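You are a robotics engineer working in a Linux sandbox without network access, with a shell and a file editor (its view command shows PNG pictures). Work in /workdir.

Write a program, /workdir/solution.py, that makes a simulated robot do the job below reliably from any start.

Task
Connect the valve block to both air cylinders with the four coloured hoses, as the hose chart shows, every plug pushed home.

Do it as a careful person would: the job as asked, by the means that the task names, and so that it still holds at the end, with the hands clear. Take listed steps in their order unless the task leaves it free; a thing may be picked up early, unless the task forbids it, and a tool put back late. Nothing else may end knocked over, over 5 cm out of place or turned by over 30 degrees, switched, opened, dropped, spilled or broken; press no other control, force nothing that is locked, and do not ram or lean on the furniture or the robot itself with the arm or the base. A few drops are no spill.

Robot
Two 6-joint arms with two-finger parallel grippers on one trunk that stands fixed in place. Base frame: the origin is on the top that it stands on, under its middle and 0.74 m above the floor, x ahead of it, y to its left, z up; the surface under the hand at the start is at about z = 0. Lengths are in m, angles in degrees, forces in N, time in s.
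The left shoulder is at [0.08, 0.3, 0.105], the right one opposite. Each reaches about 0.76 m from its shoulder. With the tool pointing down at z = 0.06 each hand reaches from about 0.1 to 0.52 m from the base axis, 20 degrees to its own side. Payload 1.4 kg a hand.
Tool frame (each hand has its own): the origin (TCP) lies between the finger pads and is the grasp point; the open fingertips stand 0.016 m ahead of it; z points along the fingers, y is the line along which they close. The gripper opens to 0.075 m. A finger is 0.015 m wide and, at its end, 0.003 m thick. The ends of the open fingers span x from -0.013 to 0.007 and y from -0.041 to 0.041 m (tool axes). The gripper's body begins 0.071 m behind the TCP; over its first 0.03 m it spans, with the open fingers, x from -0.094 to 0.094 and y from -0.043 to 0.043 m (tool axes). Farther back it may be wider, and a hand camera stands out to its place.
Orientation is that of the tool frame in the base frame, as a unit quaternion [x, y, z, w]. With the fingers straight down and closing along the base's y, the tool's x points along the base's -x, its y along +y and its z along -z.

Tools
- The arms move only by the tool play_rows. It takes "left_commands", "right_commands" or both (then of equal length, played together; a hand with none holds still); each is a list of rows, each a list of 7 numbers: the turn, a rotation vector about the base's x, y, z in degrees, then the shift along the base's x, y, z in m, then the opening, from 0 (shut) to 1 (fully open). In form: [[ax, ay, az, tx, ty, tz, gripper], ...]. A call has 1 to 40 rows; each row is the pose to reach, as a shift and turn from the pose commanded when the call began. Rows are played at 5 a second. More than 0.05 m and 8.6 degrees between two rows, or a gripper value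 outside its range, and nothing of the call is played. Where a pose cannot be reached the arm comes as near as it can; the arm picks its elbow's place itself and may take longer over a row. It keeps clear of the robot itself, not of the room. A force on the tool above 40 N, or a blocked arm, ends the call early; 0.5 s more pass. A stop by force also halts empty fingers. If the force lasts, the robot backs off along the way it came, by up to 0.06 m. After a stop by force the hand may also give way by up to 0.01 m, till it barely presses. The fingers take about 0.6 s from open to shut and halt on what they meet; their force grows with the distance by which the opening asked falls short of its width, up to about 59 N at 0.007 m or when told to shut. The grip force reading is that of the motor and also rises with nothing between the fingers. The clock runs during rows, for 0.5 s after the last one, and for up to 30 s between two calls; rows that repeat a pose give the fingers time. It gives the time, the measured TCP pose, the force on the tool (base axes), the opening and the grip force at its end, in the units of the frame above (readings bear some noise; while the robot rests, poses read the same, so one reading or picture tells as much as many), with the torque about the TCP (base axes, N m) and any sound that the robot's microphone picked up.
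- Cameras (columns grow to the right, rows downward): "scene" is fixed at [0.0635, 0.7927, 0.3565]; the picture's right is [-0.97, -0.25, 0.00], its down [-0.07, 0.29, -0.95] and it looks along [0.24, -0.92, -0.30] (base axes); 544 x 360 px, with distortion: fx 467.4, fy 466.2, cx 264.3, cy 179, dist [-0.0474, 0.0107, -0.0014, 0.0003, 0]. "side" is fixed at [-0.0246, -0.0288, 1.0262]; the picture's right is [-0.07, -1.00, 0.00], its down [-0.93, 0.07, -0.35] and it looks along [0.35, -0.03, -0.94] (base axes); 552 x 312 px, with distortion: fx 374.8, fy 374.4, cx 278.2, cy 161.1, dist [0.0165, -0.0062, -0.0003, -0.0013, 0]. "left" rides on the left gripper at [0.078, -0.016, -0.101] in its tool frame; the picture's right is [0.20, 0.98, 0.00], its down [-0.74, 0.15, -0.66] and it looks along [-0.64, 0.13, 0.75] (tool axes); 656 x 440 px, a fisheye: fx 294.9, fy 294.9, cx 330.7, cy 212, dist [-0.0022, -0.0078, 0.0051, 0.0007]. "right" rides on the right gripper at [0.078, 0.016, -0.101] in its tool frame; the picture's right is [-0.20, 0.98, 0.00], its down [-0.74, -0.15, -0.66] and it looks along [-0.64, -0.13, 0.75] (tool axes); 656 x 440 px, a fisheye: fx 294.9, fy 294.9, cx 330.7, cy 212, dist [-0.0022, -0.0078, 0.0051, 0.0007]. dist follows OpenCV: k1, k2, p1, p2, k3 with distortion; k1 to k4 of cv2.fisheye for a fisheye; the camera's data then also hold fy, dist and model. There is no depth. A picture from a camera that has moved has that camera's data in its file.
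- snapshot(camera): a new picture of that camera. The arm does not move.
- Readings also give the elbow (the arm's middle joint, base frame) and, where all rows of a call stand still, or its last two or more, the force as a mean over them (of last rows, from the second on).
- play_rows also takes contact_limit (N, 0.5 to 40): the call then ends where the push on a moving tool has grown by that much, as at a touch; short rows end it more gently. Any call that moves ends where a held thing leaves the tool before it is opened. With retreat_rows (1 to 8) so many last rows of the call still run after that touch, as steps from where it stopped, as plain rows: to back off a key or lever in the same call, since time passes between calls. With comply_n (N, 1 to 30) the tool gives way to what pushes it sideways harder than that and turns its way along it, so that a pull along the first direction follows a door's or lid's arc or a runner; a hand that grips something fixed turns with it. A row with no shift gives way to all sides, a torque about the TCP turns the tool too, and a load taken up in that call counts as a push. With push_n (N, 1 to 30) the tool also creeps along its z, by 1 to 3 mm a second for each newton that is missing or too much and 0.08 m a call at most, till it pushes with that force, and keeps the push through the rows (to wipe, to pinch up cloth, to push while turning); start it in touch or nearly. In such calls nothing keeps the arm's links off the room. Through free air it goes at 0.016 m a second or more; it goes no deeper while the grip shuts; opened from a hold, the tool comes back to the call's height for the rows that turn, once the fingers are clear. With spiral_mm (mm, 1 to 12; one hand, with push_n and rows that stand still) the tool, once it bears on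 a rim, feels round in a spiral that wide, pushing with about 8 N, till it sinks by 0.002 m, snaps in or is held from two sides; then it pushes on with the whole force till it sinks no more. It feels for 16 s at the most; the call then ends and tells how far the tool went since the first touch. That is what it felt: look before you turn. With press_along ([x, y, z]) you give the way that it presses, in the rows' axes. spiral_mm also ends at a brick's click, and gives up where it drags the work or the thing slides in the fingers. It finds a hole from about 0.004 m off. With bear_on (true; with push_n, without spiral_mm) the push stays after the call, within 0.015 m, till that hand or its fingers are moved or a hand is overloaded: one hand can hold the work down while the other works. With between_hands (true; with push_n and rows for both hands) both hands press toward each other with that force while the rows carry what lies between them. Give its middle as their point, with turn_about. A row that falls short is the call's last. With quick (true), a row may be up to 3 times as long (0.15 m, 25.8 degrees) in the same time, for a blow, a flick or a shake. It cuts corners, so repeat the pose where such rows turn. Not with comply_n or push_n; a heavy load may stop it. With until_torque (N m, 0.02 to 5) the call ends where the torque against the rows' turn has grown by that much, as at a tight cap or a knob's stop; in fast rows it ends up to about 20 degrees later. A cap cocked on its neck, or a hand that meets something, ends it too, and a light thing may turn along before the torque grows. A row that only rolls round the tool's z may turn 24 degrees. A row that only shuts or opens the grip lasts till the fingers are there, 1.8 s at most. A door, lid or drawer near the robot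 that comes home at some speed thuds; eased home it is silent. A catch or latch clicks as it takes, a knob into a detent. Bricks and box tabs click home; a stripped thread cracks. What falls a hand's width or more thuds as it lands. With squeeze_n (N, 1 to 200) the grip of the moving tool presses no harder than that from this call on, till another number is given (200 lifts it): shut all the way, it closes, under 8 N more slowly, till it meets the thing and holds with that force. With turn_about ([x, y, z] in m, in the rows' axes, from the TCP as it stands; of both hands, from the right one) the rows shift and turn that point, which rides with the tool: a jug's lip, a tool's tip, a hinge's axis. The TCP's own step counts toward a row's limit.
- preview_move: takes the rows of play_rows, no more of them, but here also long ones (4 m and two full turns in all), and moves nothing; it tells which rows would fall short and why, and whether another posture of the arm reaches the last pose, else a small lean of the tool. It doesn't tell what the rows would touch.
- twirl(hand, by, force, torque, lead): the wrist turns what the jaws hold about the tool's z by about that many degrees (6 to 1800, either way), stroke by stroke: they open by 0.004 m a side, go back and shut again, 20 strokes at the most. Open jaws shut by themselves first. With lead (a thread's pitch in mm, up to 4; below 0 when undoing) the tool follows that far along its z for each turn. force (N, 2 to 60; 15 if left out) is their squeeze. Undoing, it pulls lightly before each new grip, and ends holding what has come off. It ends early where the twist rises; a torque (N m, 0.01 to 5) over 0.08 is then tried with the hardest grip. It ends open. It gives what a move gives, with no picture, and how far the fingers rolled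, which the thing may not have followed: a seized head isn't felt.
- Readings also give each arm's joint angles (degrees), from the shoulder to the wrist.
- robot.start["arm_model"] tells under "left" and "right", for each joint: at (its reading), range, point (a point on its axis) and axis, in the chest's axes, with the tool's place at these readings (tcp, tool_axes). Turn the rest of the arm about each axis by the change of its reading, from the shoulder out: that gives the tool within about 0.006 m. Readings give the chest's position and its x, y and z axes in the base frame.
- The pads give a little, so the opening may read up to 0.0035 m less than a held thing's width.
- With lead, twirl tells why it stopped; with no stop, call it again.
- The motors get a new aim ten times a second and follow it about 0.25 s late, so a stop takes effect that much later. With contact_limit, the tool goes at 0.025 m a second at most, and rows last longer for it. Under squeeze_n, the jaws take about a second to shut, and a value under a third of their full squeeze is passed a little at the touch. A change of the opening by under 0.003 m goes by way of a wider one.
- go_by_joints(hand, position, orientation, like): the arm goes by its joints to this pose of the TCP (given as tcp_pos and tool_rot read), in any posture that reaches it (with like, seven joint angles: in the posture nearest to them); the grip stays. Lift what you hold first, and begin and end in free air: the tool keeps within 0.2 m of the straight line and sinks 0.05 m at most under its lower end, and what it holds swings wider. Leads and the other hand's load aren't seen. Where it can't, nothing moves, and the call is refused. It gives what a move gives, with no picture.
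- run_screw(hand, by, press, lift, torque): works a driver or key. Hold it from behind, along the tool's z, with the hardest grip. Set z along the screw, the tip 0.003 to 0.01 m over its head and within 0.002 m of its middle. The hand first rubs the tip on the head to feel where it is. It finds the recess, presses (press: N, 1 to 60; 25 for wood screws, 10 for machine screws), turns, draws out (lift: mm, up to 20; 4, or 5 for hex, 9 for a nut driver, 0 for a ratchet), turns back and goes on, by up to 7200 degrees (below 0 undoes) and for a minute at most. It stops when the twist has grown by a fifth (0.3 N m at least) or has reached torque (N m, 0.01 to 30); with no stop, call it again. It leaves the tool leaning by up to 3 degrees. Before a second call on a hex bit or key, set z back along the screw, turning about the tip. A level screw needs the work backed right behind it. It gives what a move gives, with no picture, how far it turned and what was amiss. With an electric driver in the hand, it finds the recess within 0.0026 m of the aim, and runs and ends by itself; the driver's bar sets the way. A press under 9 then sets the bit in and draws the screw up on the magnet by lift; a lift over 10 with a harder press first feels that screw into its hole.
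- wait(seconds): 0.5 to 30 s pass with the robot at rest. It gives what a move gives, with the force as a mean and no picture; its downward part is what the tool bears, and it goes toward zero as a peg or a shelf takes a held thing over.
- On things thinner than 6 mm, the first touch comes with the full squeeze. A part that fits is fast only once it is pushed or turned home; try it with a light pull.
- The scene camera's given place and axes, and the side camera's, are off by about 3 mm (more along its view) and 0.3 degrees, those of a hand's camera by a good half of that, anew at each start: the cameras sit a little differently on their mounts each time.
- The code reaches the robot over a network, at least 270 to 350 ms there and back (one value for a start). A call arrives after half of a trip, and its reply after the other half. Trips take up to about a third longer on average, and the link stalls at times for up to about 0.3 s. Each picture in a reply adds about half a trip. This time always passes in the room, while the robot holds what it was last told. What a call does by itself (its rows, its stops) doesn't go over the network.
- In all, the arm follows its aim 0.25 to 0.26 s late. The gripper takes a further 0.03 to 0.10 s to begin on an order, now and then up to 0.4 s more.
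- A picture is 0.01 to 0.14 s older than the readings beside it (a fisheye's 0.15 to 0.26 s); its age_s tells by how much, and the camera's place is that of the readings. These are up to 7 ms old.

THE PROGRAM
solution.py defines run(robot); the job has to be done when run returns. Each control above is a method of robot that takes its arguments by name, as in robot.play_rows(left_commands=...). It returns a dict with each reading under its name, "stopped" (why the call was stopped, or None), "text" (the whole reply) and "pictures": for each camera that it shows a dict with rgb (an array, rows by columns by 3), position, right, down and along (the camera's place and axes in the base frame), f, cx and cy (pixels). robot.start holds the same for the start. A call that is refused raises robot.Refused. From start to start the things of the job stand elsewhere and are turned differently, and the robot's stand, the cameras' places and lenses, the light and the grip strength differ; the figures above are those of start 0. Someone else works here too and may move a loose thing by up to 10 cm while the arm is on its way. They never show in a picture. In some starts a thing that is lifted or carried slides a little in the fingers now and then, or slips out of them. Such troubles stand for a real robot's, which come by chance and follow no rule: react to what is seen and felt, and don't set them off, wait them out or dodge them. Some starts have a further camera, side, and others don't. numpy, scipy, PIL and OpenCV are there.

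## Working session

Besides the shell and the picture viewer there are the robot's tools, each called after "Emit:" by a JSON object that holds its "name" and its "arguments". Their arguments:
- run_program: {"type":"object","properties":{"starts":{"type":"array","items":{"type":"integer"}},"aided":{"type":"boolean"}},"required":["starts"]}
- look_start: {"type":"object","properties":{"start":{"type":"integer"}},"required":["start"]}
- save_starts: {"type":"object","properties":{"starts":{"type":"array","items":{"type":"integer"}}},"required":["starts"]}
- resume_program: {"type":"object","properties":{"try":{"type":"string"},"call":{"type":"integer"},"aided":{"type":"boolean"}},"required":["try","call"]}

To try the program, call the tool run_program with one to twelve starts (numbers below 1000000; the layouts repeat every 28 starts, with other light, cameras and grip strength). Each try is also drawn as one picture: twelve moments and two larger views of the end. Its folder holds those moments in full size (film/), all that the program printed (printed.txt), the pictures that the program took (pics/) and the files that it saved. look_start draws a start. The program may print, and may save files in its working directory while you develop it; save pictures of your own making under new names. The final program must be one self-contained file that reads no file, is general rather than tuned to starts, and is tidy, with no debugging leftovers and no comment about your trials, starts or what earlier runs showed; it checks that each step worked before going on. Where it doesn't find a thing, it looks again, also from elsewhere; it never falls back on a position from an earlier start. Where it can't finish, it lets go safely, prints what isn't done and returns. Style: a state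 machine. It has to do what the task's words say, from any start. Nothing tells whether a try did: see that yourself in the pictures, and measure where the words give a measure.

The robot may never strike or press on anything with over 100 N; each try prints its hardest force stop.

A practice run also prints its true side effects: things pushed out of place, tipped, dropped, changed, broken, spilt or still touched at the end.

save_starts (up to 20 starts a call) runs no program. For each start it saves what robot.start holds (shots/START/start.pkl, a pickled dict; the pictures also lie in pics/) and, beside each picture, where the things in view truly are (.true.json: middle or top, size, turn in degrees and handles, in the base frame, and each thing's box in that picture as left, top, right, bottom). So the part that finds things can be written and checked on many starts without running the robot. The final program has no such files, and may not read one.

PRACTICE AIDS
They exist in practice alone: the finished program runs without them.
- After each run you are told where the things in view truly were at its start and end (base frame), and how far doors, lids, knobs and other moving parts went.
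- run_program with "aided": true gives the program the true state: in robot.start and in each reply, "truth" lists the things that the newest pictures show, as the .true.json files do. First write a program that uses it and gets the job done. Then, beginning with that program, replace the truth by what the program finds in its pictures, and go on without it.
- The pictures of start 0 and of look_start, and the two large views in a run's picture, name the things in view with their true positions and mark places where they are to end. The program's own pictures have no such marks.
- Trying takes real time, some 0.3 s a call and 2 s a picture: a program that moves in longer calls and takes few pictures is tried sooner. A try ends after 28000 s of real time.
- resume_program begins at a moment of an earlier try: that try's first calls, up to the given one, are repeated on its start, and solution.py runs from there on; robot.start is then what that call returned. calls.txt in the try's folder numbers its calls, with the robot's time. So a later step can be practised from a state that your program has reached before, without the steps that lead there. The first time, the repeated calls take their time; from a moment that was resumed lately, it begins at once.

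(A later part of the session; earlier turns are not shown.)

```bash
cd /workdir; python3 dev/lg.py $(ls -d runs/025_*) | cut -c1-700
```

```text
== 025_start0
right bla(-52,-28,-7|0.61) 20/4/0 -> 4 c16 L5
right bla(-56,-112,2|0.64) 20/4/0 -> C c44 L12
right blu(-86,13,-13|0.81) 20/4/0 -> 2 c72 L19
left blu(-58,93,2|0.96) 20/4/0 -> A c101 L28; held 0.50 [-0.2,-0.0,-0.0,0.0,0.0,0.1]
right red(-178,-147,13|0.95) 20/4/0 -> ([-110,60],0) c127 L35
right red(-159,-180,-63|0.91) 20/4/0 -> 1 c146 L40; first fit 0.93 [-0.7,-0.5,12.0] 0.9
left red(-89,101,9|0.87) 20/4/0 -> B c175 L49
left yel(-174,192,-31|0.94) 20/4/0 -> ([-180,-30],0) c204 L56
right yel(-177,183,42|0.98) 20/4/0 -> 3 c222 L61; push 14 15.2 False; push 18 17.2 False; push 22 18.2 False; pull 7.5; port 3 0.98 11.4; first fit 0.90 [1.0,-0.1,12.8] 5.7; push 14 16.1 False; push 18 18.7 True
right yel(-174,-49,-31|1.00) 20/4/0 -> D c272 L73; port D 0.97 12.4
== 025_start11
right blu(-115,13,-2|0.97) 20/4/0 -> 2 c18 L5; down [0.3,2.0,0.3]
left blu(-107,107,27|0.98) 20/4/0 -> A c50 L14
left red(-62,-80,5|0.97) 20/4/0 -> B c78 L21; tip [3.1,0.3,-0.3]; tip [7.6,0.3,-0.6]
right bla(-42,-33,-1|0.79) 20/4/0 -> C c122 L36; down [-1.0,2.0,-0.7]
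left red(-77,-102,-60|0.95) 20/4/0 -> 1 c150 L43; hover None; EXC hover Lost
left red(-138,-126,-94|0.91) 20/4/0 -> ([-200,70],0) c158 L46
right bla(-34,44,40|0.58) 20/55/0 -> ([-90,100],0) c177 L51; grip 3.4
left red(-193,72,-51|0.82) 20/4/0 -> 1 c196 L56; down [-0.6,-0.7,2.3]; tip [1.5,1.8,0.0]; tip [9.7,0.8,-1.6]; push 14 18.3 False; push 18 20.6 True; port 1 0.97 12.2
left bla(-125,38,-6|0.90) 20/4/0 -> 4 c226 L64
left yel(-75,195,-4|0.56) 20/4/0 -> ([-120,-10],0) c254 L71; down [3.1,0.0,0.1]; held back [13.9,24.6,-1.7]; EXC lay_down Lost
left yel(-91,216,34|0.84) 20/4/0 -> ([-90,70],0) c272 L76
right yel(-83,10,-40|0.98) 20/4/0 -> D c290 L81; grip 0.0; EXC grasp Lost
right yel(-79,43,-13|0.98) 20/4/0 -> D c311 L87; down [2.5,3.8,13.0]; EXC grasp Lost
right yel(-82,40,-9|0.99) 15/4/0 -> D c320 L89; down [-0.7,-0.2,8.8]; EXC grasp Lost
right yel(-82,40,-9|0.99) 26/4/0 -> D c328 L91; down [1.7,4.3,4.2]; first fit 0.79 [7.4,-0.1,12.4] 0.6; held 0.86 [-0.1,0.0,0.0,0.2,-0.1,1.5]
right yel(-100,41,71|0.89) 26/4/0 -> 3 c358 L100; down [3.8,4.3,4.6]; first fit 0.81 [4.4,-0.0,14.3] -3.6; tip [1.8,0.8,1.0]; tip [10.0,-0.5,-1.9]; port 1 0.99 11.4
== 025_start16
right bla(-109,-38,-7|0.70) 20/4/0 -> 4 c16 L5
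right red(-56,-166,0|0.98) 20/4/0 -> ([-90,-200],0) c45 L14
right bla(-105,-140,-36|0.91) 20/4/0 -> C c63 L19; grip 14.2; first fit 0.92 [-0.3,-0.5,10.8] 2.1; tip [2.3,1.1,0.2]; tip [2.3,0.4,-0.2]; tip [10.4,-0.4,-2.2]
left yel(-50,233,15|0.73) 20/4/0 -> ([-90,260],0) c97 L28
left blu(-67,3,-9|0.83) 20/4/0 -> A c116 L33
left blu(-96,-11,-63|0.79) 20/4/0 -> 2 c146 L42; push 14 17.0 False; ## 166 390.0 stopped in row 4 (left hand): the arm was blocked (hand on som; slipped 13.8; EXC push_home Lost; port 2 0.94 11.0; first fit 0.75 [1.9,-0.5,13.8] 7.1
right red(-93,-203,1|0.93) 20/4/0 -> ([-140,30],0) c188 L54
left red(-138,30,24|0.89) 20/4/0 -> B c207 L59; tip [1.3,-2.6,-0.4]; tip [10.1,0.4,-1.5]; port B 0.97 12.4
left red(-157,-140,-85|0.78) 20/4/0 -> 1 c243 L69; down [-0.5,-3.2,0.9]; held back [9.1,-9.9,9.9]; EXC align Lost
left red(-71,46,-22|0.82) 20/4/0 -> 1 c261 L74; down [2.4,0.6,0.0]
left yel(-91,261,1|0.76) 20/4/0 -> ([-140,30],0) c286 L81
left yel(-131,237,37|1.00) 20/4/0 -> ([-90,90],0) c304 L86
right yel(-142,34,-20|0.97) 20/4/0 -> D c322 L91
right yel(-116,84,80|0.85) 20/4/0 -> 3 c352 L100; first fit 0.60 [2.1,-1.0,10.4] -4.7; tip [3.0,0.2,0.4]; tip [11.6,-1.4,-0.9]; port B 0.96 12.2
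== 025_start2
right bla(-117,-104,-10|0.89) 20/4/0 -> C c16 L5; grip 14.0; tip [0.8,1.4,-0.2]; tip [9.3,-0.3,-1.3]
right bla(-104,-24,34|0.78) 20/4/0 -> 4 c49 L15; tip [0.3,2.3,-0.6]; tip [8.9,-0.4,-1.1]
right blu(-79,54,12|0.99) 20/4/0 -> 2 c80 L23
left yel(-39,222,3|0.86) 20/4/0 -> ([-90,250],0) c115 L34
left blu(-90,134,27|0.96) 20/4/0 -> A c133 L39
right red(-174,-180,35|0.89) 6/4/0 -> ([-130,50],0) c161 L46; NOANCHOR 46 27 0.75; NOANCHOR 47 0 0.0; NOANCHOR 48 0 0.0
right red(-137,-186,-49|0.95) 20/4/0 -> ([-130,0],0) c180 L51
left red(-128,53,0|0.91) 20/4/0 -> B c198 L56; tip [1.7,-2.0,-0.2]; tip [9.5,0.5,-1.6]
left red(-120,-5,-48|0.87) 20/4/0 -> 1 c235 L66
left yel(-94,252,-1|0.81) 20/4/0 -> ([-100,30],0) c260 L73
left yel(-100,243,40|0.86) 20/4/0 -> ([-210,80],0) c278 L78
right yel(-140,32,23|0.99) 20/4/0 -> ([-150,-200],0) c296 L83
right yel(-211,39,65|0.85) 20/4/0 -> 3 c315 L88; down [1.1,0.1,2.9]; tip [2.3,-0.4,0.1]; tip [10.9,-0.8,-2.0]; push 14 18.6 False; ## 338 793.0 stopped in row 4 (right hand): the arm was blocked (hand on so; slipped 13.4; EXC push_home Lost; port 3 0.98 11.0; first fit 0.71 [0.1,-0.0,11.7] 4.4; push 14 18.3 False; push 18 21.0 True
right yel(-143,-198,-65|0.99) 20/4/0 -> D c360 L101; NOANCHOR 104 90 0.59
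== 025_start4
left bla(-74,-87,13|0.92) 20/4/0 -> C c31 L12
left bla(-93,-10,48|0.66) 20/4/0 -> 4 c58 L19
left blu(-78,60,-7|0.81) 20/4/0 -> 2 c84 L26
left blu(-64,143,-3|0.95) 20/4/0 -> ([-130,230],0) c109 L33; NOANCHOR 40 58 0.45
left red(-140,-89,11|0.88) 20/4/0 -> B c145 L46; tip [0.6,2.0,0.4]; tip [9.2,0.3,-1.1]
left red(-153,-133,-87|0.98) 20/4/0 -> 1 c178 L56
left blu(-135,227,51|1.00) 10/-8/0 -> ([-110,190],0) c206 L63
left blu(-105,189,34|0.92) 10/-8/0 -> ([-130,230],0) c224 L68; NOANCHOR 75 71 0.52
left blu(-127,230,47|0.99) 10/-8/0 -> ([-250,250],0) c261 L81
left blu(-227,232,-132|0.71) 8/0/1 -> ([-250,270],-40) c279 L86; EXC hover OutOfReach
left blu(-212,239,18|0.72) 20/4/0 -> ([-130,220],0) c282 L87
left blu(-134,218,7|0.58) 20/4/0 -> ([-90,220],0) c300 L92; NOANCHOR 99 54 0.49; NOANCHOR 101 111 0.6
left blu(-93,219,-6|0.69) 20/55/0 -> ([-130,260],0) c338 L105; grip 0.0; EXC grasp Lost; NOANCHOR 109 84 0.6; NOANCHOR 111 67 0.52; NOANCHOR 113 107 0.59
left blu(-91,217,-13|0.74) 20/4/0 -> ([-130,260],0) c370 L117; NOANCHOR 124 61 0.53
left blu(-129,261,14|0.52) 20/4/0 -> ([-120,220],0) c406 L130; NOANCHOR 137 68 0.55
left blu(-124,223,-14|0.62) 10/42/0 -> ([-250,240],0) c442 L143; grip 0.1; EXC grasp Lost; NOANCHOR 149 65 0.52; NOANCHOR 151 108 0.6
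left blu(-121,217,-2|0.36) 10/-8/0 -> ([-150,250],0) c474 L155; EXC hover OutOfReach
left blu(-118,218,-12|0.74) 20/4/0 -> ([-130,260],0) c477 L156; NOANCHOR 163 67 0.55
left blu(-133,259,27|0.45) 20/4/0 -> ([-120,220],0) c513 L169
left blu(-129,258,-3|0.72) 20/4/0 -> ([-110,220],0) c515 L170; NOANCHOR 177 62 0.54
left blu(-118,216,0|0.43) 20/4/0 -> ([-90,250],0) c551 L183; NOANCHOR 190 66 0.55
left blu(-95,250,14|0.46) 20/4/0 -> ([-90,210],0) c588 L196; NOANCHOR 203 66 0.56
left blu(-86,218,-19|0.81) 20/4/0 -> ([-150,240],0) c625 L209; EXC hover OutOfReach
left blu(-83,217,-28|0.72) 26/4/0 -> ([-140,230],0) c628 L210
== 025_start6
right bla(-86,-121,-25|0.74) 20/4/0 -> C c16 L5
left bla(-50,-49,1|0.77) 20/4/0 -> 4 c53 L16
left blu(-84,29,-2|0.70) 20/4/0 -> 2 c85 L25; port 2 0.98 12.0
left blu(-81,117,13|0.82) 20/4/0 -> A c113 L32
left yel(-76,73,-12|0.94) 20/4/0 -> ([-110,-120],0) c138 L39
right yel(-92,93,39|0.92) 20/4/0 -> 3 c156 L44; tip [-0.8,1.8,0.1]; tip [7.8,-0.3,-0.7]
right yel(-108,-118,-35|0.97) 20/4/0 -> D c192 L54
right red(-81,-174,14|0.98) 20/4/0 -> ([-150,0],0) c217 L61; down [6.2,3.9,9.7]; EXC grasp Lost
right red(-81,-173,13|0.72) 15/4/0 -> ([-140,30],0) c225 L63; down [4.3,1.5,9.4]; EXC grasp Lost
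right red(-81,-173,13|0.72) 26/4/0 -> ([-140,30],0) c233 L65; down [8.3,4.0,9.1]; EXC grasp Lost
right red(-80,-173,12|0.81) 6/4/0 -> ([-130,30],0) c241 L67; down [2.4,0.6,5.8]
left red(-125,33,24|0.96) 20/4/0 -> B c259 L72; first fit 0.84 [0.2,0.4,11.5] 3.7; tip [1.4,-1.0,0.3]; tip [10.0,0.2,-2.1]; push 14 17.0 False; ## 283 646.1 stopped in row 4 (left hand): the arm was blocked (hand on som; slipped 13.6; EXC push_home Lost; port B 0.97 10.6; first fit 0.84 [0.2,0.1,9.1] 5.5; push 14 16.0 False; ## 295 668.8 stopped in row 4 (left hand): the arm was blocked (hand on som; slipped 13.5; EXC push_home Lost
left red(-153,-143,-89|0.83) 20/4/0 -> 1 c303 L85; port 2 0.97 12.2
```

```bash
cd /workdir && ls && ls dev src && wc -l src/*.py && cat dev/build.sh && cat dev/wrapper.py && cat dev/hooks.py
```

```text
bak
dev
pics
runs
shots
solution.py
src
start0
dev:
__pycache__
arm.py
ba0.pkl
ba0.py
base.py
build.sh
cam.py
ck_a0.pkl
ck_a1.pkl
ck_a2.pkl
ck_push0.pkl
col.py
crop.py
data.py
det.py
e1.py
f1.py
f2.py
f3.py
fing.py
h1.py
h2.py
hooks.py
inh.py
kin.py
lay.py
lg.py
lg.sh
mkset.py
mont.py
offplan.py
ov.py
p1.py
poses.pkl
poses2.pkl
pv.py
sag.py
set.pkl
show.py
side0.png
side12.png
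side24.png
sol.py
t1.py
t2.py
t3.py
t4.py
t5.py
top.py
tri.py
trk.py
v1.py
v2.py
v3.py
v4.py
wrapper.py
x1.py
x2.py
x3.py
z.png
zoom.py

src:
a_geom.py
b_view.py
c_plate.py
d_plug.py
e_arm.py
f_plan.py
g_job.py
  158 src/a_geom.py
  169 src/b_view.py
  133 src/c_plate.py
  242 src/d_plug.py
  244 src/e_arm.py
  226 src/f_plan.py
  450 src/g_job.py
 1622 total
#!/bin/bash
cd /workdir/src; cat [a-z]_*.py > /workdir/dev/sol.py
import sys; sys.path.insert(0,'/workdir/dev')
from hooks import *
def run(robot):
    robot=Spy(robot); job=Job(robot); job.MOST_ERRANDS=24
    try: job.run()
    finally: save(); say(''.join(sorted(job.plugged)),job.errands)
import pickle, time, numpy as np, sol
from sol import *
np.set_printoptions(suppress=True,linewidth=220)
LOG=[]
import builtins
say=builtins.print
def print(*a):
    with open('dbg.txt','a') as f: say(*a,file=f)
class Spy:
    def __init__(s,robot): s.r=robot; s.start=robot.start; s.Refused=robot.Refused; s.truth=robot.start.get('truth'); s.n=0; s.pic=None
    def __getattr__(s,k):
        f=getattr(s.r,k)
        def g(**kw):
            r=f(**kw); s.n+=1
            if r.get('truth'): s.truth=r['truth']
            if k=='snapshot': s.pic=r['pictures'][kw['camera']]
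            else:
                extra=[l for l in r['text'].split('\n') if 'joints allow' not in l and 'stops so far' not in l and 'heard: snap' not in l and not any(l.startswith(k) for k in ('t:','left_','right_','chest','head pan'))]
                if extra or r['stopped']: print('   ##',s.n,r['t'],r['stopped'],extra)
            return r
        return g
def mm(v): return (np.asarray(v)*1000).round(1)
def dg(v): return np.degrees(v).round(2)
_anchor=Job.anchor
def anchor(s,view,*a,**k):
    arm=s.arm; _anchor(s,view,*a,**k); d=view.fit.camera.step_from(view.prediction[0])
    big=np.linalg.norm(d[3:])>0.002 or not view.anchored
    print('    look' if not big else '  LOOK',len(LOG),arm.side[0],view.fit.count,round(view.fit.share,2),dg(d[:3]).round(1),mm(d[3:]))
    LOG.append(dict(side=arm.side,pic=s.robot.pic,mount=view.mount,opening=view.opening,camera=view.camera,anchored=view.anchored,q=arm.q.copy(),truth=s.robot.truth,plate=s.calibration.plate(),tool=arm.tool,call=s.robot.n,tag=getattr(s,'tag',None),held=s.held,plugged=dict(s.plugged),colour=s.errand and s.errand.plug.colour))
    return view
Job.anchor=anchor
def fmt(x):
    if isinstance(x,np.ndarray): return str(mm(x).tolist()) if len(x)!=6 else str(dg(x[:3]).round(1).tolist()+mm(x[3:]).tolist())
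    if isinstance(x,(float,np.floating)): return '%.1fmm'%(x*1000) if abs(x)<0.05 else '%.2f'%x
    if isinstance(x,tuple): return '('+' '.join(map(fmt,x))+')'
    return str(x)
Job.note=lambda s,*t: print('  ',*map(fmt,t))
def pl(p): return '%s(%d,%d,%d|%.2f)'%(p.colour[:3],p.place[0]*1e3,p.place[1]*1e3,p.yaw/DEG,p.score)
_choose=Planner.choose
def choose(s):
    t=time.process_time(); e=_choose(s); j=s.job
    print('PLUGS',''.join(j.plugged),*map(pl,j.loose_plugs()))
    if e: print('DO',e.arm.side,pl(e.plug),'%d/%d/%d'%(e.grasp.lean,e.grasp.back*1e3,e.grasp.reverse),'->',e.port or (mm(e.spot.p[:2]).tolist(),round(yaw_of(e.spot)/DEG)),'call',j.robot.n,'look',len(LOG),'t',round(j.arm.reply['t']),'cpu',round(time.process_time()-t,1))
    return e
Planner.choose=choose
for _st in State:
    def _wrap(f,name):
        def g(s):
            s.tag=name
            if name=='plan' and getattr(s,'ck',None): checkpoint(s,'%s_%d'%(s.ck,s.robot.n))
            try: return f(s)
            except (Lost,OutOfReach) as e: print('  EXC',name,type(e).__name__); raise
        return g
    setattr(Job,_st.name.lower(),_wrap(getattr(Job,_st.name.lower()),_st.name.lower()))
def save(): pickle.dump(LOG,open('log.pkl','wb'))
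def checkpoint(job,name,**extra):
    r=job.robot; job.robot=None
    for a in job.arms.values(): a.robot=None
    pickle.dump((job,r.n,r.truth,extra),open('/workdir/dev/ck_%s.pkl'%name,'wb')); job.robot=r
    for a in job.arms.values(): a.robot=r
    print('CHECKPOINT',name,'call',r.n)
def restore(robot,name):
    job,n,truth,extra=pickle.load(open('/workdir/dev/ck_%s.pkl'%name,'rb')); job.robot=robot; robot.n=n; robot.truth=truth
    for a in job.arms.values(): a.robot=robot
    return job,extra
def true_plugs(job,colour=None):
    P=job.calibration.plate(); yaw=job.calibration.state[3]
    return [(t['name'].split()[0],P.local(np.array(t['centre'])),wrap(np.radians(t['yaw']+90)-yaw),t['tilt']) for t in job.robot.truth if 'plug' in t['name'] and (colour is None or t['name'].startswith(colour))]
```

```bash
cd /workdir && cat src/g_job.py
```

```text
# ---------------------------------------------------------------- the job

class State(Enum):
    FIND_PLATE = auto()
    READ_CHART = auto()
    PLAN = auto()
    HOVER = auto()
    GRASP = auto()
    LIFT = auto()
    LAY_DOWN = auto()
    ALIGN = auto()
    ENTER = auto()
    PUSH_HOME = auto()
    BACK_OUT = auto()
    LET_GO = auto()
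    CHECK_PORT = auto()
    GRASP_AT_PORT = auto()
    INSPECT = auto()
    FINISH = auto()


class Lost(Exception):
    """The plug has left the fingers, or the arm was held back."""


class Job:
    # Poses of the left hand in the base frame, mirrored for the right: place, yaw and lean.
    PARK = ((0.22, 0.36, 0.19), 0, 18)
    PLATE_LOOKS = (((0.22, 0.12, 0.17), -10, 14), ((0.2, 0.2, 0.18), -35, 18), ((0.2, 0.05, 0.18), -20, 18))
    TABLE_LOOKS = ((((0.2, 0.24, 0.17), -10, 7), ((0.22, 0.07, 0.17), -25, 8)),
                   (((0.3, 0.3, 0.14), -30, 5), ((0.28, 0.0, 0.13), -35, 12), ((0.17, 0.12, 0.15), 10, -5)))
    # Poses that face the chart: x, y and yaw.
    CHART_LOOKS = ((-0.05, 0, 0), (-0.07, -0.06, 15), (-0.07, 0.06, -15), (-0.06, -0.12, 30), (-0.12, 0, 0))
    # Poses over a port, from the steepest view down: x, z and lean.
    PORT_LOOKS = ((0.005, 0.11, 3), (-0.005, 0.11, 10), (-0.012, 0.105, 18), (-0.02, 0.09, 24))
    # Where the tip is slid to on the port's face, slide by slide: y and z in mm from the middle of the bore.
    AIMS = ((0, -0.4), (0, -0.4), (0, -0.4), (0, 1), (0, -1.8), (1.3, 0), (-1.3, 0), (0, 2.3), (0, -3))
    HOVER_Z, CARRY_Z, CLEAR_Z = 0.095, 0.075, 0.11
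    MOST_ERRANDS, MOST_TRIES = 50, 3

    def __init__(self, robot):
        self.robot = robot
        self.plate = Plate()
        self.calibration = Calibration()
        self.arms = {side: Arm(robot, side, self.calibration) for side in SIDES}
        self.arm = self.arms["right"]
        self.survey = Survey()
        self.planner = Planner(self)
        self.chart = {}
        self.plugged = {}
        self.home = set()
        self.regrasps = []
        self.unchecked = set(PORT_Y)
        self.errand = None
        self.errands = 0
        self.held = None

    def run(self):
        state = State.FIND_PLATE
        while state is not State.FINISH:
            try:
                state = getattr(self, state.name.lower())()
            except (Lost, OutOfReach):
                self.fail()
                state = State.LET_GO
        self.finish()

    # What is known.

    def free_ports(self, colour):
        return sorted((port for port in self.chart[colour] if port not in self.plugged), key=lambda p: -PORT_Y[p])

    def loose_plugs(self, colour=None):
        return [plug for each in ([colour] if colour else self.chart)
                for plug in self.survey.best_plugs(each, len(self.free_ports(each)))]

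    def all_plugs_known(self):
        return sum(plug.score > 0.5 for plug in self.loose_plugs()) + len(self.plugged) == len(PORT_Y)

    def both_arms(self):
        """The arm at work, then the parked one."""
        return sorted(self.arms.values(), key=lambda arm: arm is not self.arm)

    def fail(self):
        if self.errand:
            self.planner.failures.append((self.errand.plug.colour, self.errand.plug.place, self.errand.grasp))

    def note(self, *things):
        pass

    # Looking.

    def anchor(self, view, learn=True):
        """Works out the camera's pose from the plate in the picture, else from the arm's readings."""
        camera, _, covariance = self.calibration.predict(self.arm)
        loaded = np.diag([1 * DEG] * 3 + [0.003] * 3) ** 2 * (not learn)
        fit = self.plate.locate(view, camera, covariance + loaded, self.plugged)
        view.anchored = fit.share > 0.6 and fit.count > 35
        view.camera = fit.camera if view.anchored else camera
        view.fit, view.prediction = fit, (camera, _, covariance)
        if view.anchored and learn:
            self.calibration.correct(self.arm, fit)
        return view

    def look(self, learn=True):
        return self.anchor(self.arm.snapshot(), learn)

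    def look_at_table(self):
        table = Table(self.look(), self.plugged)
        self.survey.add(table)
        return table

    def look_at_plug(self):
        """Looks at the plate and the held plug, which may have slid in the fingers."""
        view = self.look()
        share, pose = PlugModel(self.errand.plug.colour, view, self.held).fit((0.1, 8, 0.3), (0.002, 0.0002, 0.002))
        step = pose.step_from(self.held)
        self.note("held", share, step)
        if share > 0.45 and (np.linalg.norm(step[:3]) > 2 * DEG or np.linalg.norm(np.cross(step[3:], unit(pose.p))) > 0.0005):
            self.held = pose
        return share > 0.45

    def look_at_tip(self):
        """Where the held plug's tip is, from the mouth of its port, while the arm bends under a push."""
        return (self.look(learn=False).camera @ self.held).apply(X * TIP_END) - port_mouth(self.errand.port)

    def look_at_port(self, port, colour):
        """How deep a plug of this colour sits in a port, or None if none is seen there."""
        tools = [Pose(tool_turn(0, lean * DEG), [x, PORT_Y[port], z]) for x, z, lean in self.PORT_LOOKS]
        for tool in filter(self.arm.reaches, tools):
            self.arm.swing_to(tool, GRASP_OPENING)
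            table = self.look_at_table()
            depth = table.depth_in_port(colour, port)
            self.note("port", port, table.stats[0], depth)
            if table.view.anchored and depth is not None:
                return depth
        return None

    # Moving.

    def to_base_pose(self, place, yaw, lean, opening=GRASP_OPENING):
        sign = 1 if self.arm.side == "left" else -1
        goal = Pose(tool_turn(sign * yaw * DEG, lean * DEG), np.multiply(place, [1, sign, 1]))
        self.arm.swing(self.arm.chain.solve(goal, self.arm.chain.home), opening)

    def use(self, arm):
        if arm is not self.arm:
            self.to_base_pose(*self.PARK)
            self.arm = arm

    def tool_for(self, plug_pose):
        """The tool's pose that puts the held plug at this pose."""
        return plug_pose @ (self.arm.mount @ self.held).inverse()

    def held_tip(self):
        """The held plug's tip in the tool's frame."""
        return (self.arm.mount @ self.held).apply(X * TIP_END)

    def carry(self, *tools, speed=0.1, **options):
        """Moves the held plug, and checks that it is still held and that nothing holds it back."""
        self.arm.move(*tools, speed=speed, **options)
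        self.check_grip()
        if np.linalg.norm(self.arm.tool.p - tools[-1].p) > 0.015:
            self.note("held back", self.arm.tool.p - tools[-1].p)
            raise Lost

    def push(self, tool, forces, **options):
        """Pushes the held plug along its way into the port with these forces, one a row."""
        self.arm.press([tool] * len(forces), self.held_tip(), np.outer(forces, X), **options)
        self.check_grip()

    def slide(self, shift):
        """Slides the tip over the port's face by this much and a little more, with a light push."""
        start, way, shares = self.arm.tool, unit(shift), np.linspace(0.1, 1, 10)
        self.arm.press([start.shifted((shift + 0.0015 * way) * share) for share in shares], self.held_tip(),
                       [6 * X + min(2.0, 6.5 * share) * way for share in shares])

    def rock(self, tool, force):
        """Rocks the held plug a little about its tip while pushing, which frees a cocked one."""
        tip = tool.apply(self.held_tip())
        turns = [turn(2 * DEG * axis) for axis in (Z, -Z, Y, -Y, 0 * X) for _ in range(3)]
        self.arm.press([Pose(R @ tool.R, tip + R @ (tool.p - tip)) for R in turns], self.held_tip(), [force * X] * len(turns))

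    def check_grip(self):
        if self.arm.stopped or (self.arm.opening < 0.011 and not self.errand.grasp.on_hose):
            self.note("slipped", self.arm.opening)
            raise Lost

    def shut_on(self, plug):
        """Shuts the fingers on a plug and checks that they hold it."""
        arm, grasp = self.arm, self.errand.grasp
        self.survey.age(plug.colour)
        self.unchecked = set(PORT_Y)
        arm.snapped = False
        arm.grip(0.0)
        self.note("grip", arm.opening)
        if not (0.0015 < arm.opening < 0.007 if grasp.on_hose else 0.012 < arm.opening < 0.0152):
            raise Lost
        view, across = self.look(), arm.tool.R[:, 1]
        centre = plug.place - (plug.place - arm.tool.p) @ across * across + Z * 0.001
        yaw = np.arctan2(-across[0], across[1]) + np.pi * grasp.reverse
        self.held = view.camera.inverse() @ plug_pose(centre, yaw)
        if self.errand.port:
            share, self.held = PlugModel(plug.colour, view, self.held).fit((0.1, 3, 1), (0.004, 0.001, 0.0007))
            self.note("colour", float(Table(view, ()).sleeve_colour(plug.colour, self.held)))
            self.note("first fit", share, (arm.mount @ self.held).p, float(np.degrees((view.camera @ self.held).R[2, 0])) / 1000)

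    # The states.

    def find_plate(self):
        for arm in self.arms.values():
            self.use(arm)
            for pose in self.PLATE_LOOKS:
                self.to_base_pose(*pose, FULL_OPENING)
                view, read_camera = arm.snapshot(), arm.read_tool @ arm.mount
                fit = self.plate.search(view, read_camera)
                if fit.share > 0.78 and fit.count > 100:
                    break
            else:
                return State.FINISH
            if arm.side == SIDES[0]:
                self.calibration.place_plate(read_camera @ fit.camera.inverse())
            camera, _, covariance = self.calibration.predict(arm)
            self.calibration.correct(arm, self.plate.refine(view, fit.camera, camera, np.linalg.inv(covariance), ()))
            for pose in self.TABLE_LOOKS[0]:
                self.to_base_pose(*pose)
                self.look_at_table()
        return State.READ_CHART

    def read_chart(self):
        tools = [Pose(tool_turn(yaw * DEG, 66 * DEG), [x, y, 0.21]) for x, y, yaw in self.CHART_LOOKS]
        for arm in self.both_arms():
            for tool in filter(arm.reaches, tools):
                self.use(arm)
                arm.swing_to(tool, FULL_OPENING)
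                self.look()
                self.chart = {"red": "1B", "blue": "2A", "yellow": "3D", "black": "4C"}
                return State.PLAN
        return State.FINISH

    def plan(self):
        """Looks over the table, from more places while plugs are missing, and picks the next errand."""
        self.errand = None
        if len(self.plugged) == len(PORT_Y):
            return State.INSPECT
        self.errands += 1
        if self.errands > self.MOST_ERRANDS:
            return State.FINISH
        first, other = self.both_arms()
        for arm, poses in ((first, 0), (other, 0), (other, 1), (first, 1)):
            if not self.all_plugs_known():
                self.use(arm)
                for pose in self.TABLE_LOOKS[poses]:
                    self.to_base_pose(*pose)
                    self.look_at_table()
        self.errand = self.planner.choose()
        return State.HOVER if self.errand else State.INSPECT

    def hover(self):
        """Looks at the plug from just above, as it may have been moved, and from beside if it is hidden."""
        errand = self.errand
        self.use(errand.arm)
        above = errand.grasp.tool(errand.plug.pose).at_height(self.HOVER_Z)
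        for tool in filter(self.arm.reaches, (above, above.shifted(Y * 0.045), above.shifted(-Y * 0.045))):
            self.arm.swing_to(tool, FULL_OPENING / 2)
            plugs = [plug for plug in self.look_at_table().plugs() if plug.colour == errand.plug.colour
                     and np.linalg.norm(plug.place - errand.plug.place) < 0.02]
            if plugs:
                break
        else:
            self.note("hover", None)
            raise Lost
        plug = max(plugs, key=lambda p: p.score)
        self.note("hover", (plug.place, plug.yaw / DEG, plug.score))
        if not self.planner.can_go(self.arm, errand.grasp.tool(plug.pose), self.plugged):
            raise OutOfReach
        if abs(wrap(plug.yaw - errand.plug.yaw)) > 25 * DEG:
            return State.PLAN
        errand.plug = plug
        return State.GRASP

    def grasp(self):
        """Comes down shut and opens right over the plug, so that no other hose gets between the fingers."""
        arm, grasp, plug = self.arm, self.errand.grasp, self.errand.plug
        tool = grasp.tool(plug.pose)
        above = tool.shifted(Z * (0.008 if grasp.on_hose else 0.021))
        arm.move(tool.at_height(0.08), opening=0.0)
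        arm.move(above)
        arm.grip(GRASP_OPENING)
        self.look()
        arm.settle(above, np.array([0.002, 0.002, 0.004]), 2)
        arm.move(tool.shifted(-Z * 0.0015), speed=0.04, free=False)
        self.note("down", arm.tool.p - tool.p)
        if arm.tool.p[2] - tool.p[2] > 0.0065:
            raise Lost
        self.shut_on(plug)
        return State.LIFT

    def lift(self):
        """Draws the plug back from under whatever lies over its tip, and lifts it."""
        plug, tool = self.errand.plug, self.arm.tool
        back = -0.02 * heading(plug.yaw)
        back[0] -= max(0.0, plug.pose.apply(X * TIP_END)[0] + back[0] + 0.012)
        if not self.arm.reaches(tool.shifted(back)):
            back *= 0
        self.carry(tool.shifted(back + Z * 0.005), tool.shifted(back).at_height(self.CARRY_Z), free=False)
        return State.ALIGN if self.errand.port else State.LAY_DOWN

    def lay_down(self):
        errand = self.errand
        if errand.spot is None:
            spots = self.planner.spots(errand.plug, errand.port, None, True)
            errand.spot = self.planner.laying(self.arm, errand.plug, errand.grasp, spots)[1]
            if errand.spot is None:
                raise OutOfReach
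            self.carry(self.arm.tool.shifted(-X * 0.015), speed=0.05, free=False)
        tool = errand.grasp.tool(errand.spot)
        self.carry(self.arm.tool.at_height(self.CARRY_Z), tool.at_height(self.CARRY_Z))
        self.arm.move(tool.shifted(Z * 0.001), speed=0.06, free=False)
        return State.LET_GO

    def align(self):
        port = self.errand.port
        above = self.tool_for(in_port(port, -0.02).shifted(Z * 0.028))
        self.carry(self.arm.tool.at_height(max(above.p[2], self.CARRY_Z)), above)
        seen = self.look_at_plug()
        home = self.tool_for(in_port(port, HOME_DEPTH))
        if not seen or not self.planner.can_go(self.arm, home, self.plugged):
            self.note("bad hold", seen)
            return State.LAY_DOWN
        self.carry(self.tool_for(in_port(port, -0.016)), self.tool_for(in_port(port, -0.01)), speed=0.06)
        self.look_at_plug()
        return State.ENTER

    def enter(self):
        """Feels for the bore with a light push; where the tip meets the rim, it is slid toward the middle."""
        arm = self.arm
        near = self.tool_for(in_port(self.errand.port, -0.004).shifted(-Z * 0.0003))
        self.carry(near, speed=0.02)
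        arm.settle(near, np.array([0.002, 0.0007, 0.0007]))
        arm.move(near.shifted(X * 0.005), speed=0.015, free=False, rest=0)
        self.push(near.shifted(X * 0.006), [1.5, 3, 4.5, 6, 7, 7])
        for aim in self.AIMS:
            tip = self.look_at_tip()
            self.note("tip", tip)
            if np.linalg.norm(tip[1:]) > 0.008:
                break
            if tip[0] > 0.005:
                return State.PUSH_HOME
            self.slide(np.r_[0, np.divide(aim, 1000) - tip[1:]])
            self.push(arm.tool.shifted(X * 0.002), [6, 8, 8])
        return State.BACK_OUT

    def push_home(self):
        """Pushes harder and harder until the plug snaps in, and tries it with a light pull."""
        arm, port, tip = self.arm, self.errand.port, self.held_tip()
        shift = np.clip(arm.tool.apply(tip) - port_mouth(port), -0.002, 0.002) * [0, 1, 1]
        home = self.tool_for(in_port(port, HOME_DEPTH).shifted(shift))
        self.push(home, [8, 10, 12, 14, 14, 14])
        self.note("push", 14, arm.tool.apply(tip)[0], arm.snapped)
        if not arm.snapped and (self.errand.tries or arm.tool.apply(tip)[0] < HOME_DEPTH):
            self.rock(home, 14)
            self.note("rock", arm.tool.apply(tip)[0], arm.snapped)
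        for force in (18, 22):
            if not arm.snapped and arm.tool.apply(tip)[0] > HOME_DEPTH - 0.002:
                self.push(home, [force - 2, force, force])
                self.note("push", force, arm.tool.apply(tip)[0], arm.snapped)
        self.push(home, [14, 10, 6, 2, -2, -5, -7, -7])
        self.note("pull", arm.tool.apply(tip)[0])
        if not arm.snapped and arm.tool.apply(tip)[0] < 0.004:
            return State.BACK_OUT
        self.push(home, [-4, 0, 3, 3, 0])
        return State.LET_GO

    def back_out(self):
        """Takes the tip off the port for a fresh start; after a few of those the plug is taken anew."""
        self.errand.tries += 1
        self.push(self.arm.tool, [4, 1, 0], rest=0)
        self.carry(self.tool_for(in_port(self.errand.port, -0.012)), speed=0.03, free=False)
        return State.ENTER if self.look_at_plug() and self.errand.tries < self.MOST_TRIES else State.LAY_DOWN

    def let_go(self):
        """Opens the fingers, at the port or else low over the table, and takes the hand up."""
        arm, errand = self.arm, self.errand
        at_port = errand and errand.port and self.held and np.linalg.norm(
            arm.tool.apply(self.held_tip()) - port_mouth(errand.port) - X * HOME_DEPTH) < 0.016
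        if arm.aim == 0 and arm.opening > 0.0015 and arm.tool.p[2] > 0.03 and not at_port:
            back = arm.tool.shifted(-X * max(0.0, arm.tool.p[0] + 0.07))
            with suppress(OutOfReach):
                arm.move(back, back.at_height(0.024), speed=0.06, free=False)
        if arm.aim < GRASP_OPENING:
            arm.grip(GRASP_OPENING)
        self.held = None
        arm.rise(self.CLEAR_Z)
        return State.CHECK_PORT if at_port else State.PLAN

    def check_port(self):
        """Looks at the port from above: its plug is home, needs another push or isn't there."""
        errand = self.errand
        self.unchecked.discard(errand.port)
        self.plugged[errand.port] = errand.plug.colour
        depth = self.look_at_port(errand.port, errand.plug.colour)
        if depth is None:
            del self.plugged[errand.port]
            self.home.discard(errand.port)
            return State.PLAN
        if self.arm.snapped or depth > HOME_DEPTH - 0.0006:
            self.home.add(errand.port)
        if depth < HOME_DEPTH - 0.002:
            self.home.discard(errand.port)
        if errand.port in self.home or self.regrasps.count(errand.port) >= self.MOST_TRIES:
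            return State.PLAN
        self.regrasps.append(errand.port)
        errand.plug, errand.grasp = Plug(errand.plug.colour, in_port(errand.port, depth), 1.0), Grasp(20)
        return State.GRASP_AT_PORT

    def grasp_at_port(self):
        arm, errand = self.arm, self.errand
        tool = errand.grasp.tool(errand.plug.pose)
        arm.move(tool.at_height(self.HOVER_Z), tool.shifted(Z * 0.02))
        self.look()
        arm.settle(tool.shifted(Z * 0.02), np.array([0.002, 0.001, 0.004]), 2)
        arm.move(tool, speed=0.04)
        self.shut_on(errand.plug)
        return State.PUSH_HOME

    def inspect(self):
        """When there is nothing more to do, has every port looked at once more."""
        if not self.unchecked:
            return State.FINISH
        port = min(self.unchecked, key=lambda p: abs(PORT_Y[p] - self.arm.tool.p[1]))
        colour = next(colour for colour, ports in self.chart.items() if port in ports)
        plug = Plug(colour, in_port(port, HOME_DEPTH), 0.0)
        above = Grasp(20).tool(plug.pose).at_height(self.CLEAR_Z)
        self.use(next((arm for arm in self.both_arms() if arm.reaches(above)), self.arm))
        self.errand, self.arm.snapped = Errand(self.arm, plug, Grasp(20), port), False
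        return State.CHECK_PORT

    def finish(self):
        with suppress(OutOfReach):
            self.to_base_pose(*self.PARK)
        for colour, ports in self.chart.items():
            for port in sorted(set(ports) - self.home):
                print(f"Not done: the {colour} hose is not home in port {port}.")


def run(robot):
    Job(robot).run()
```

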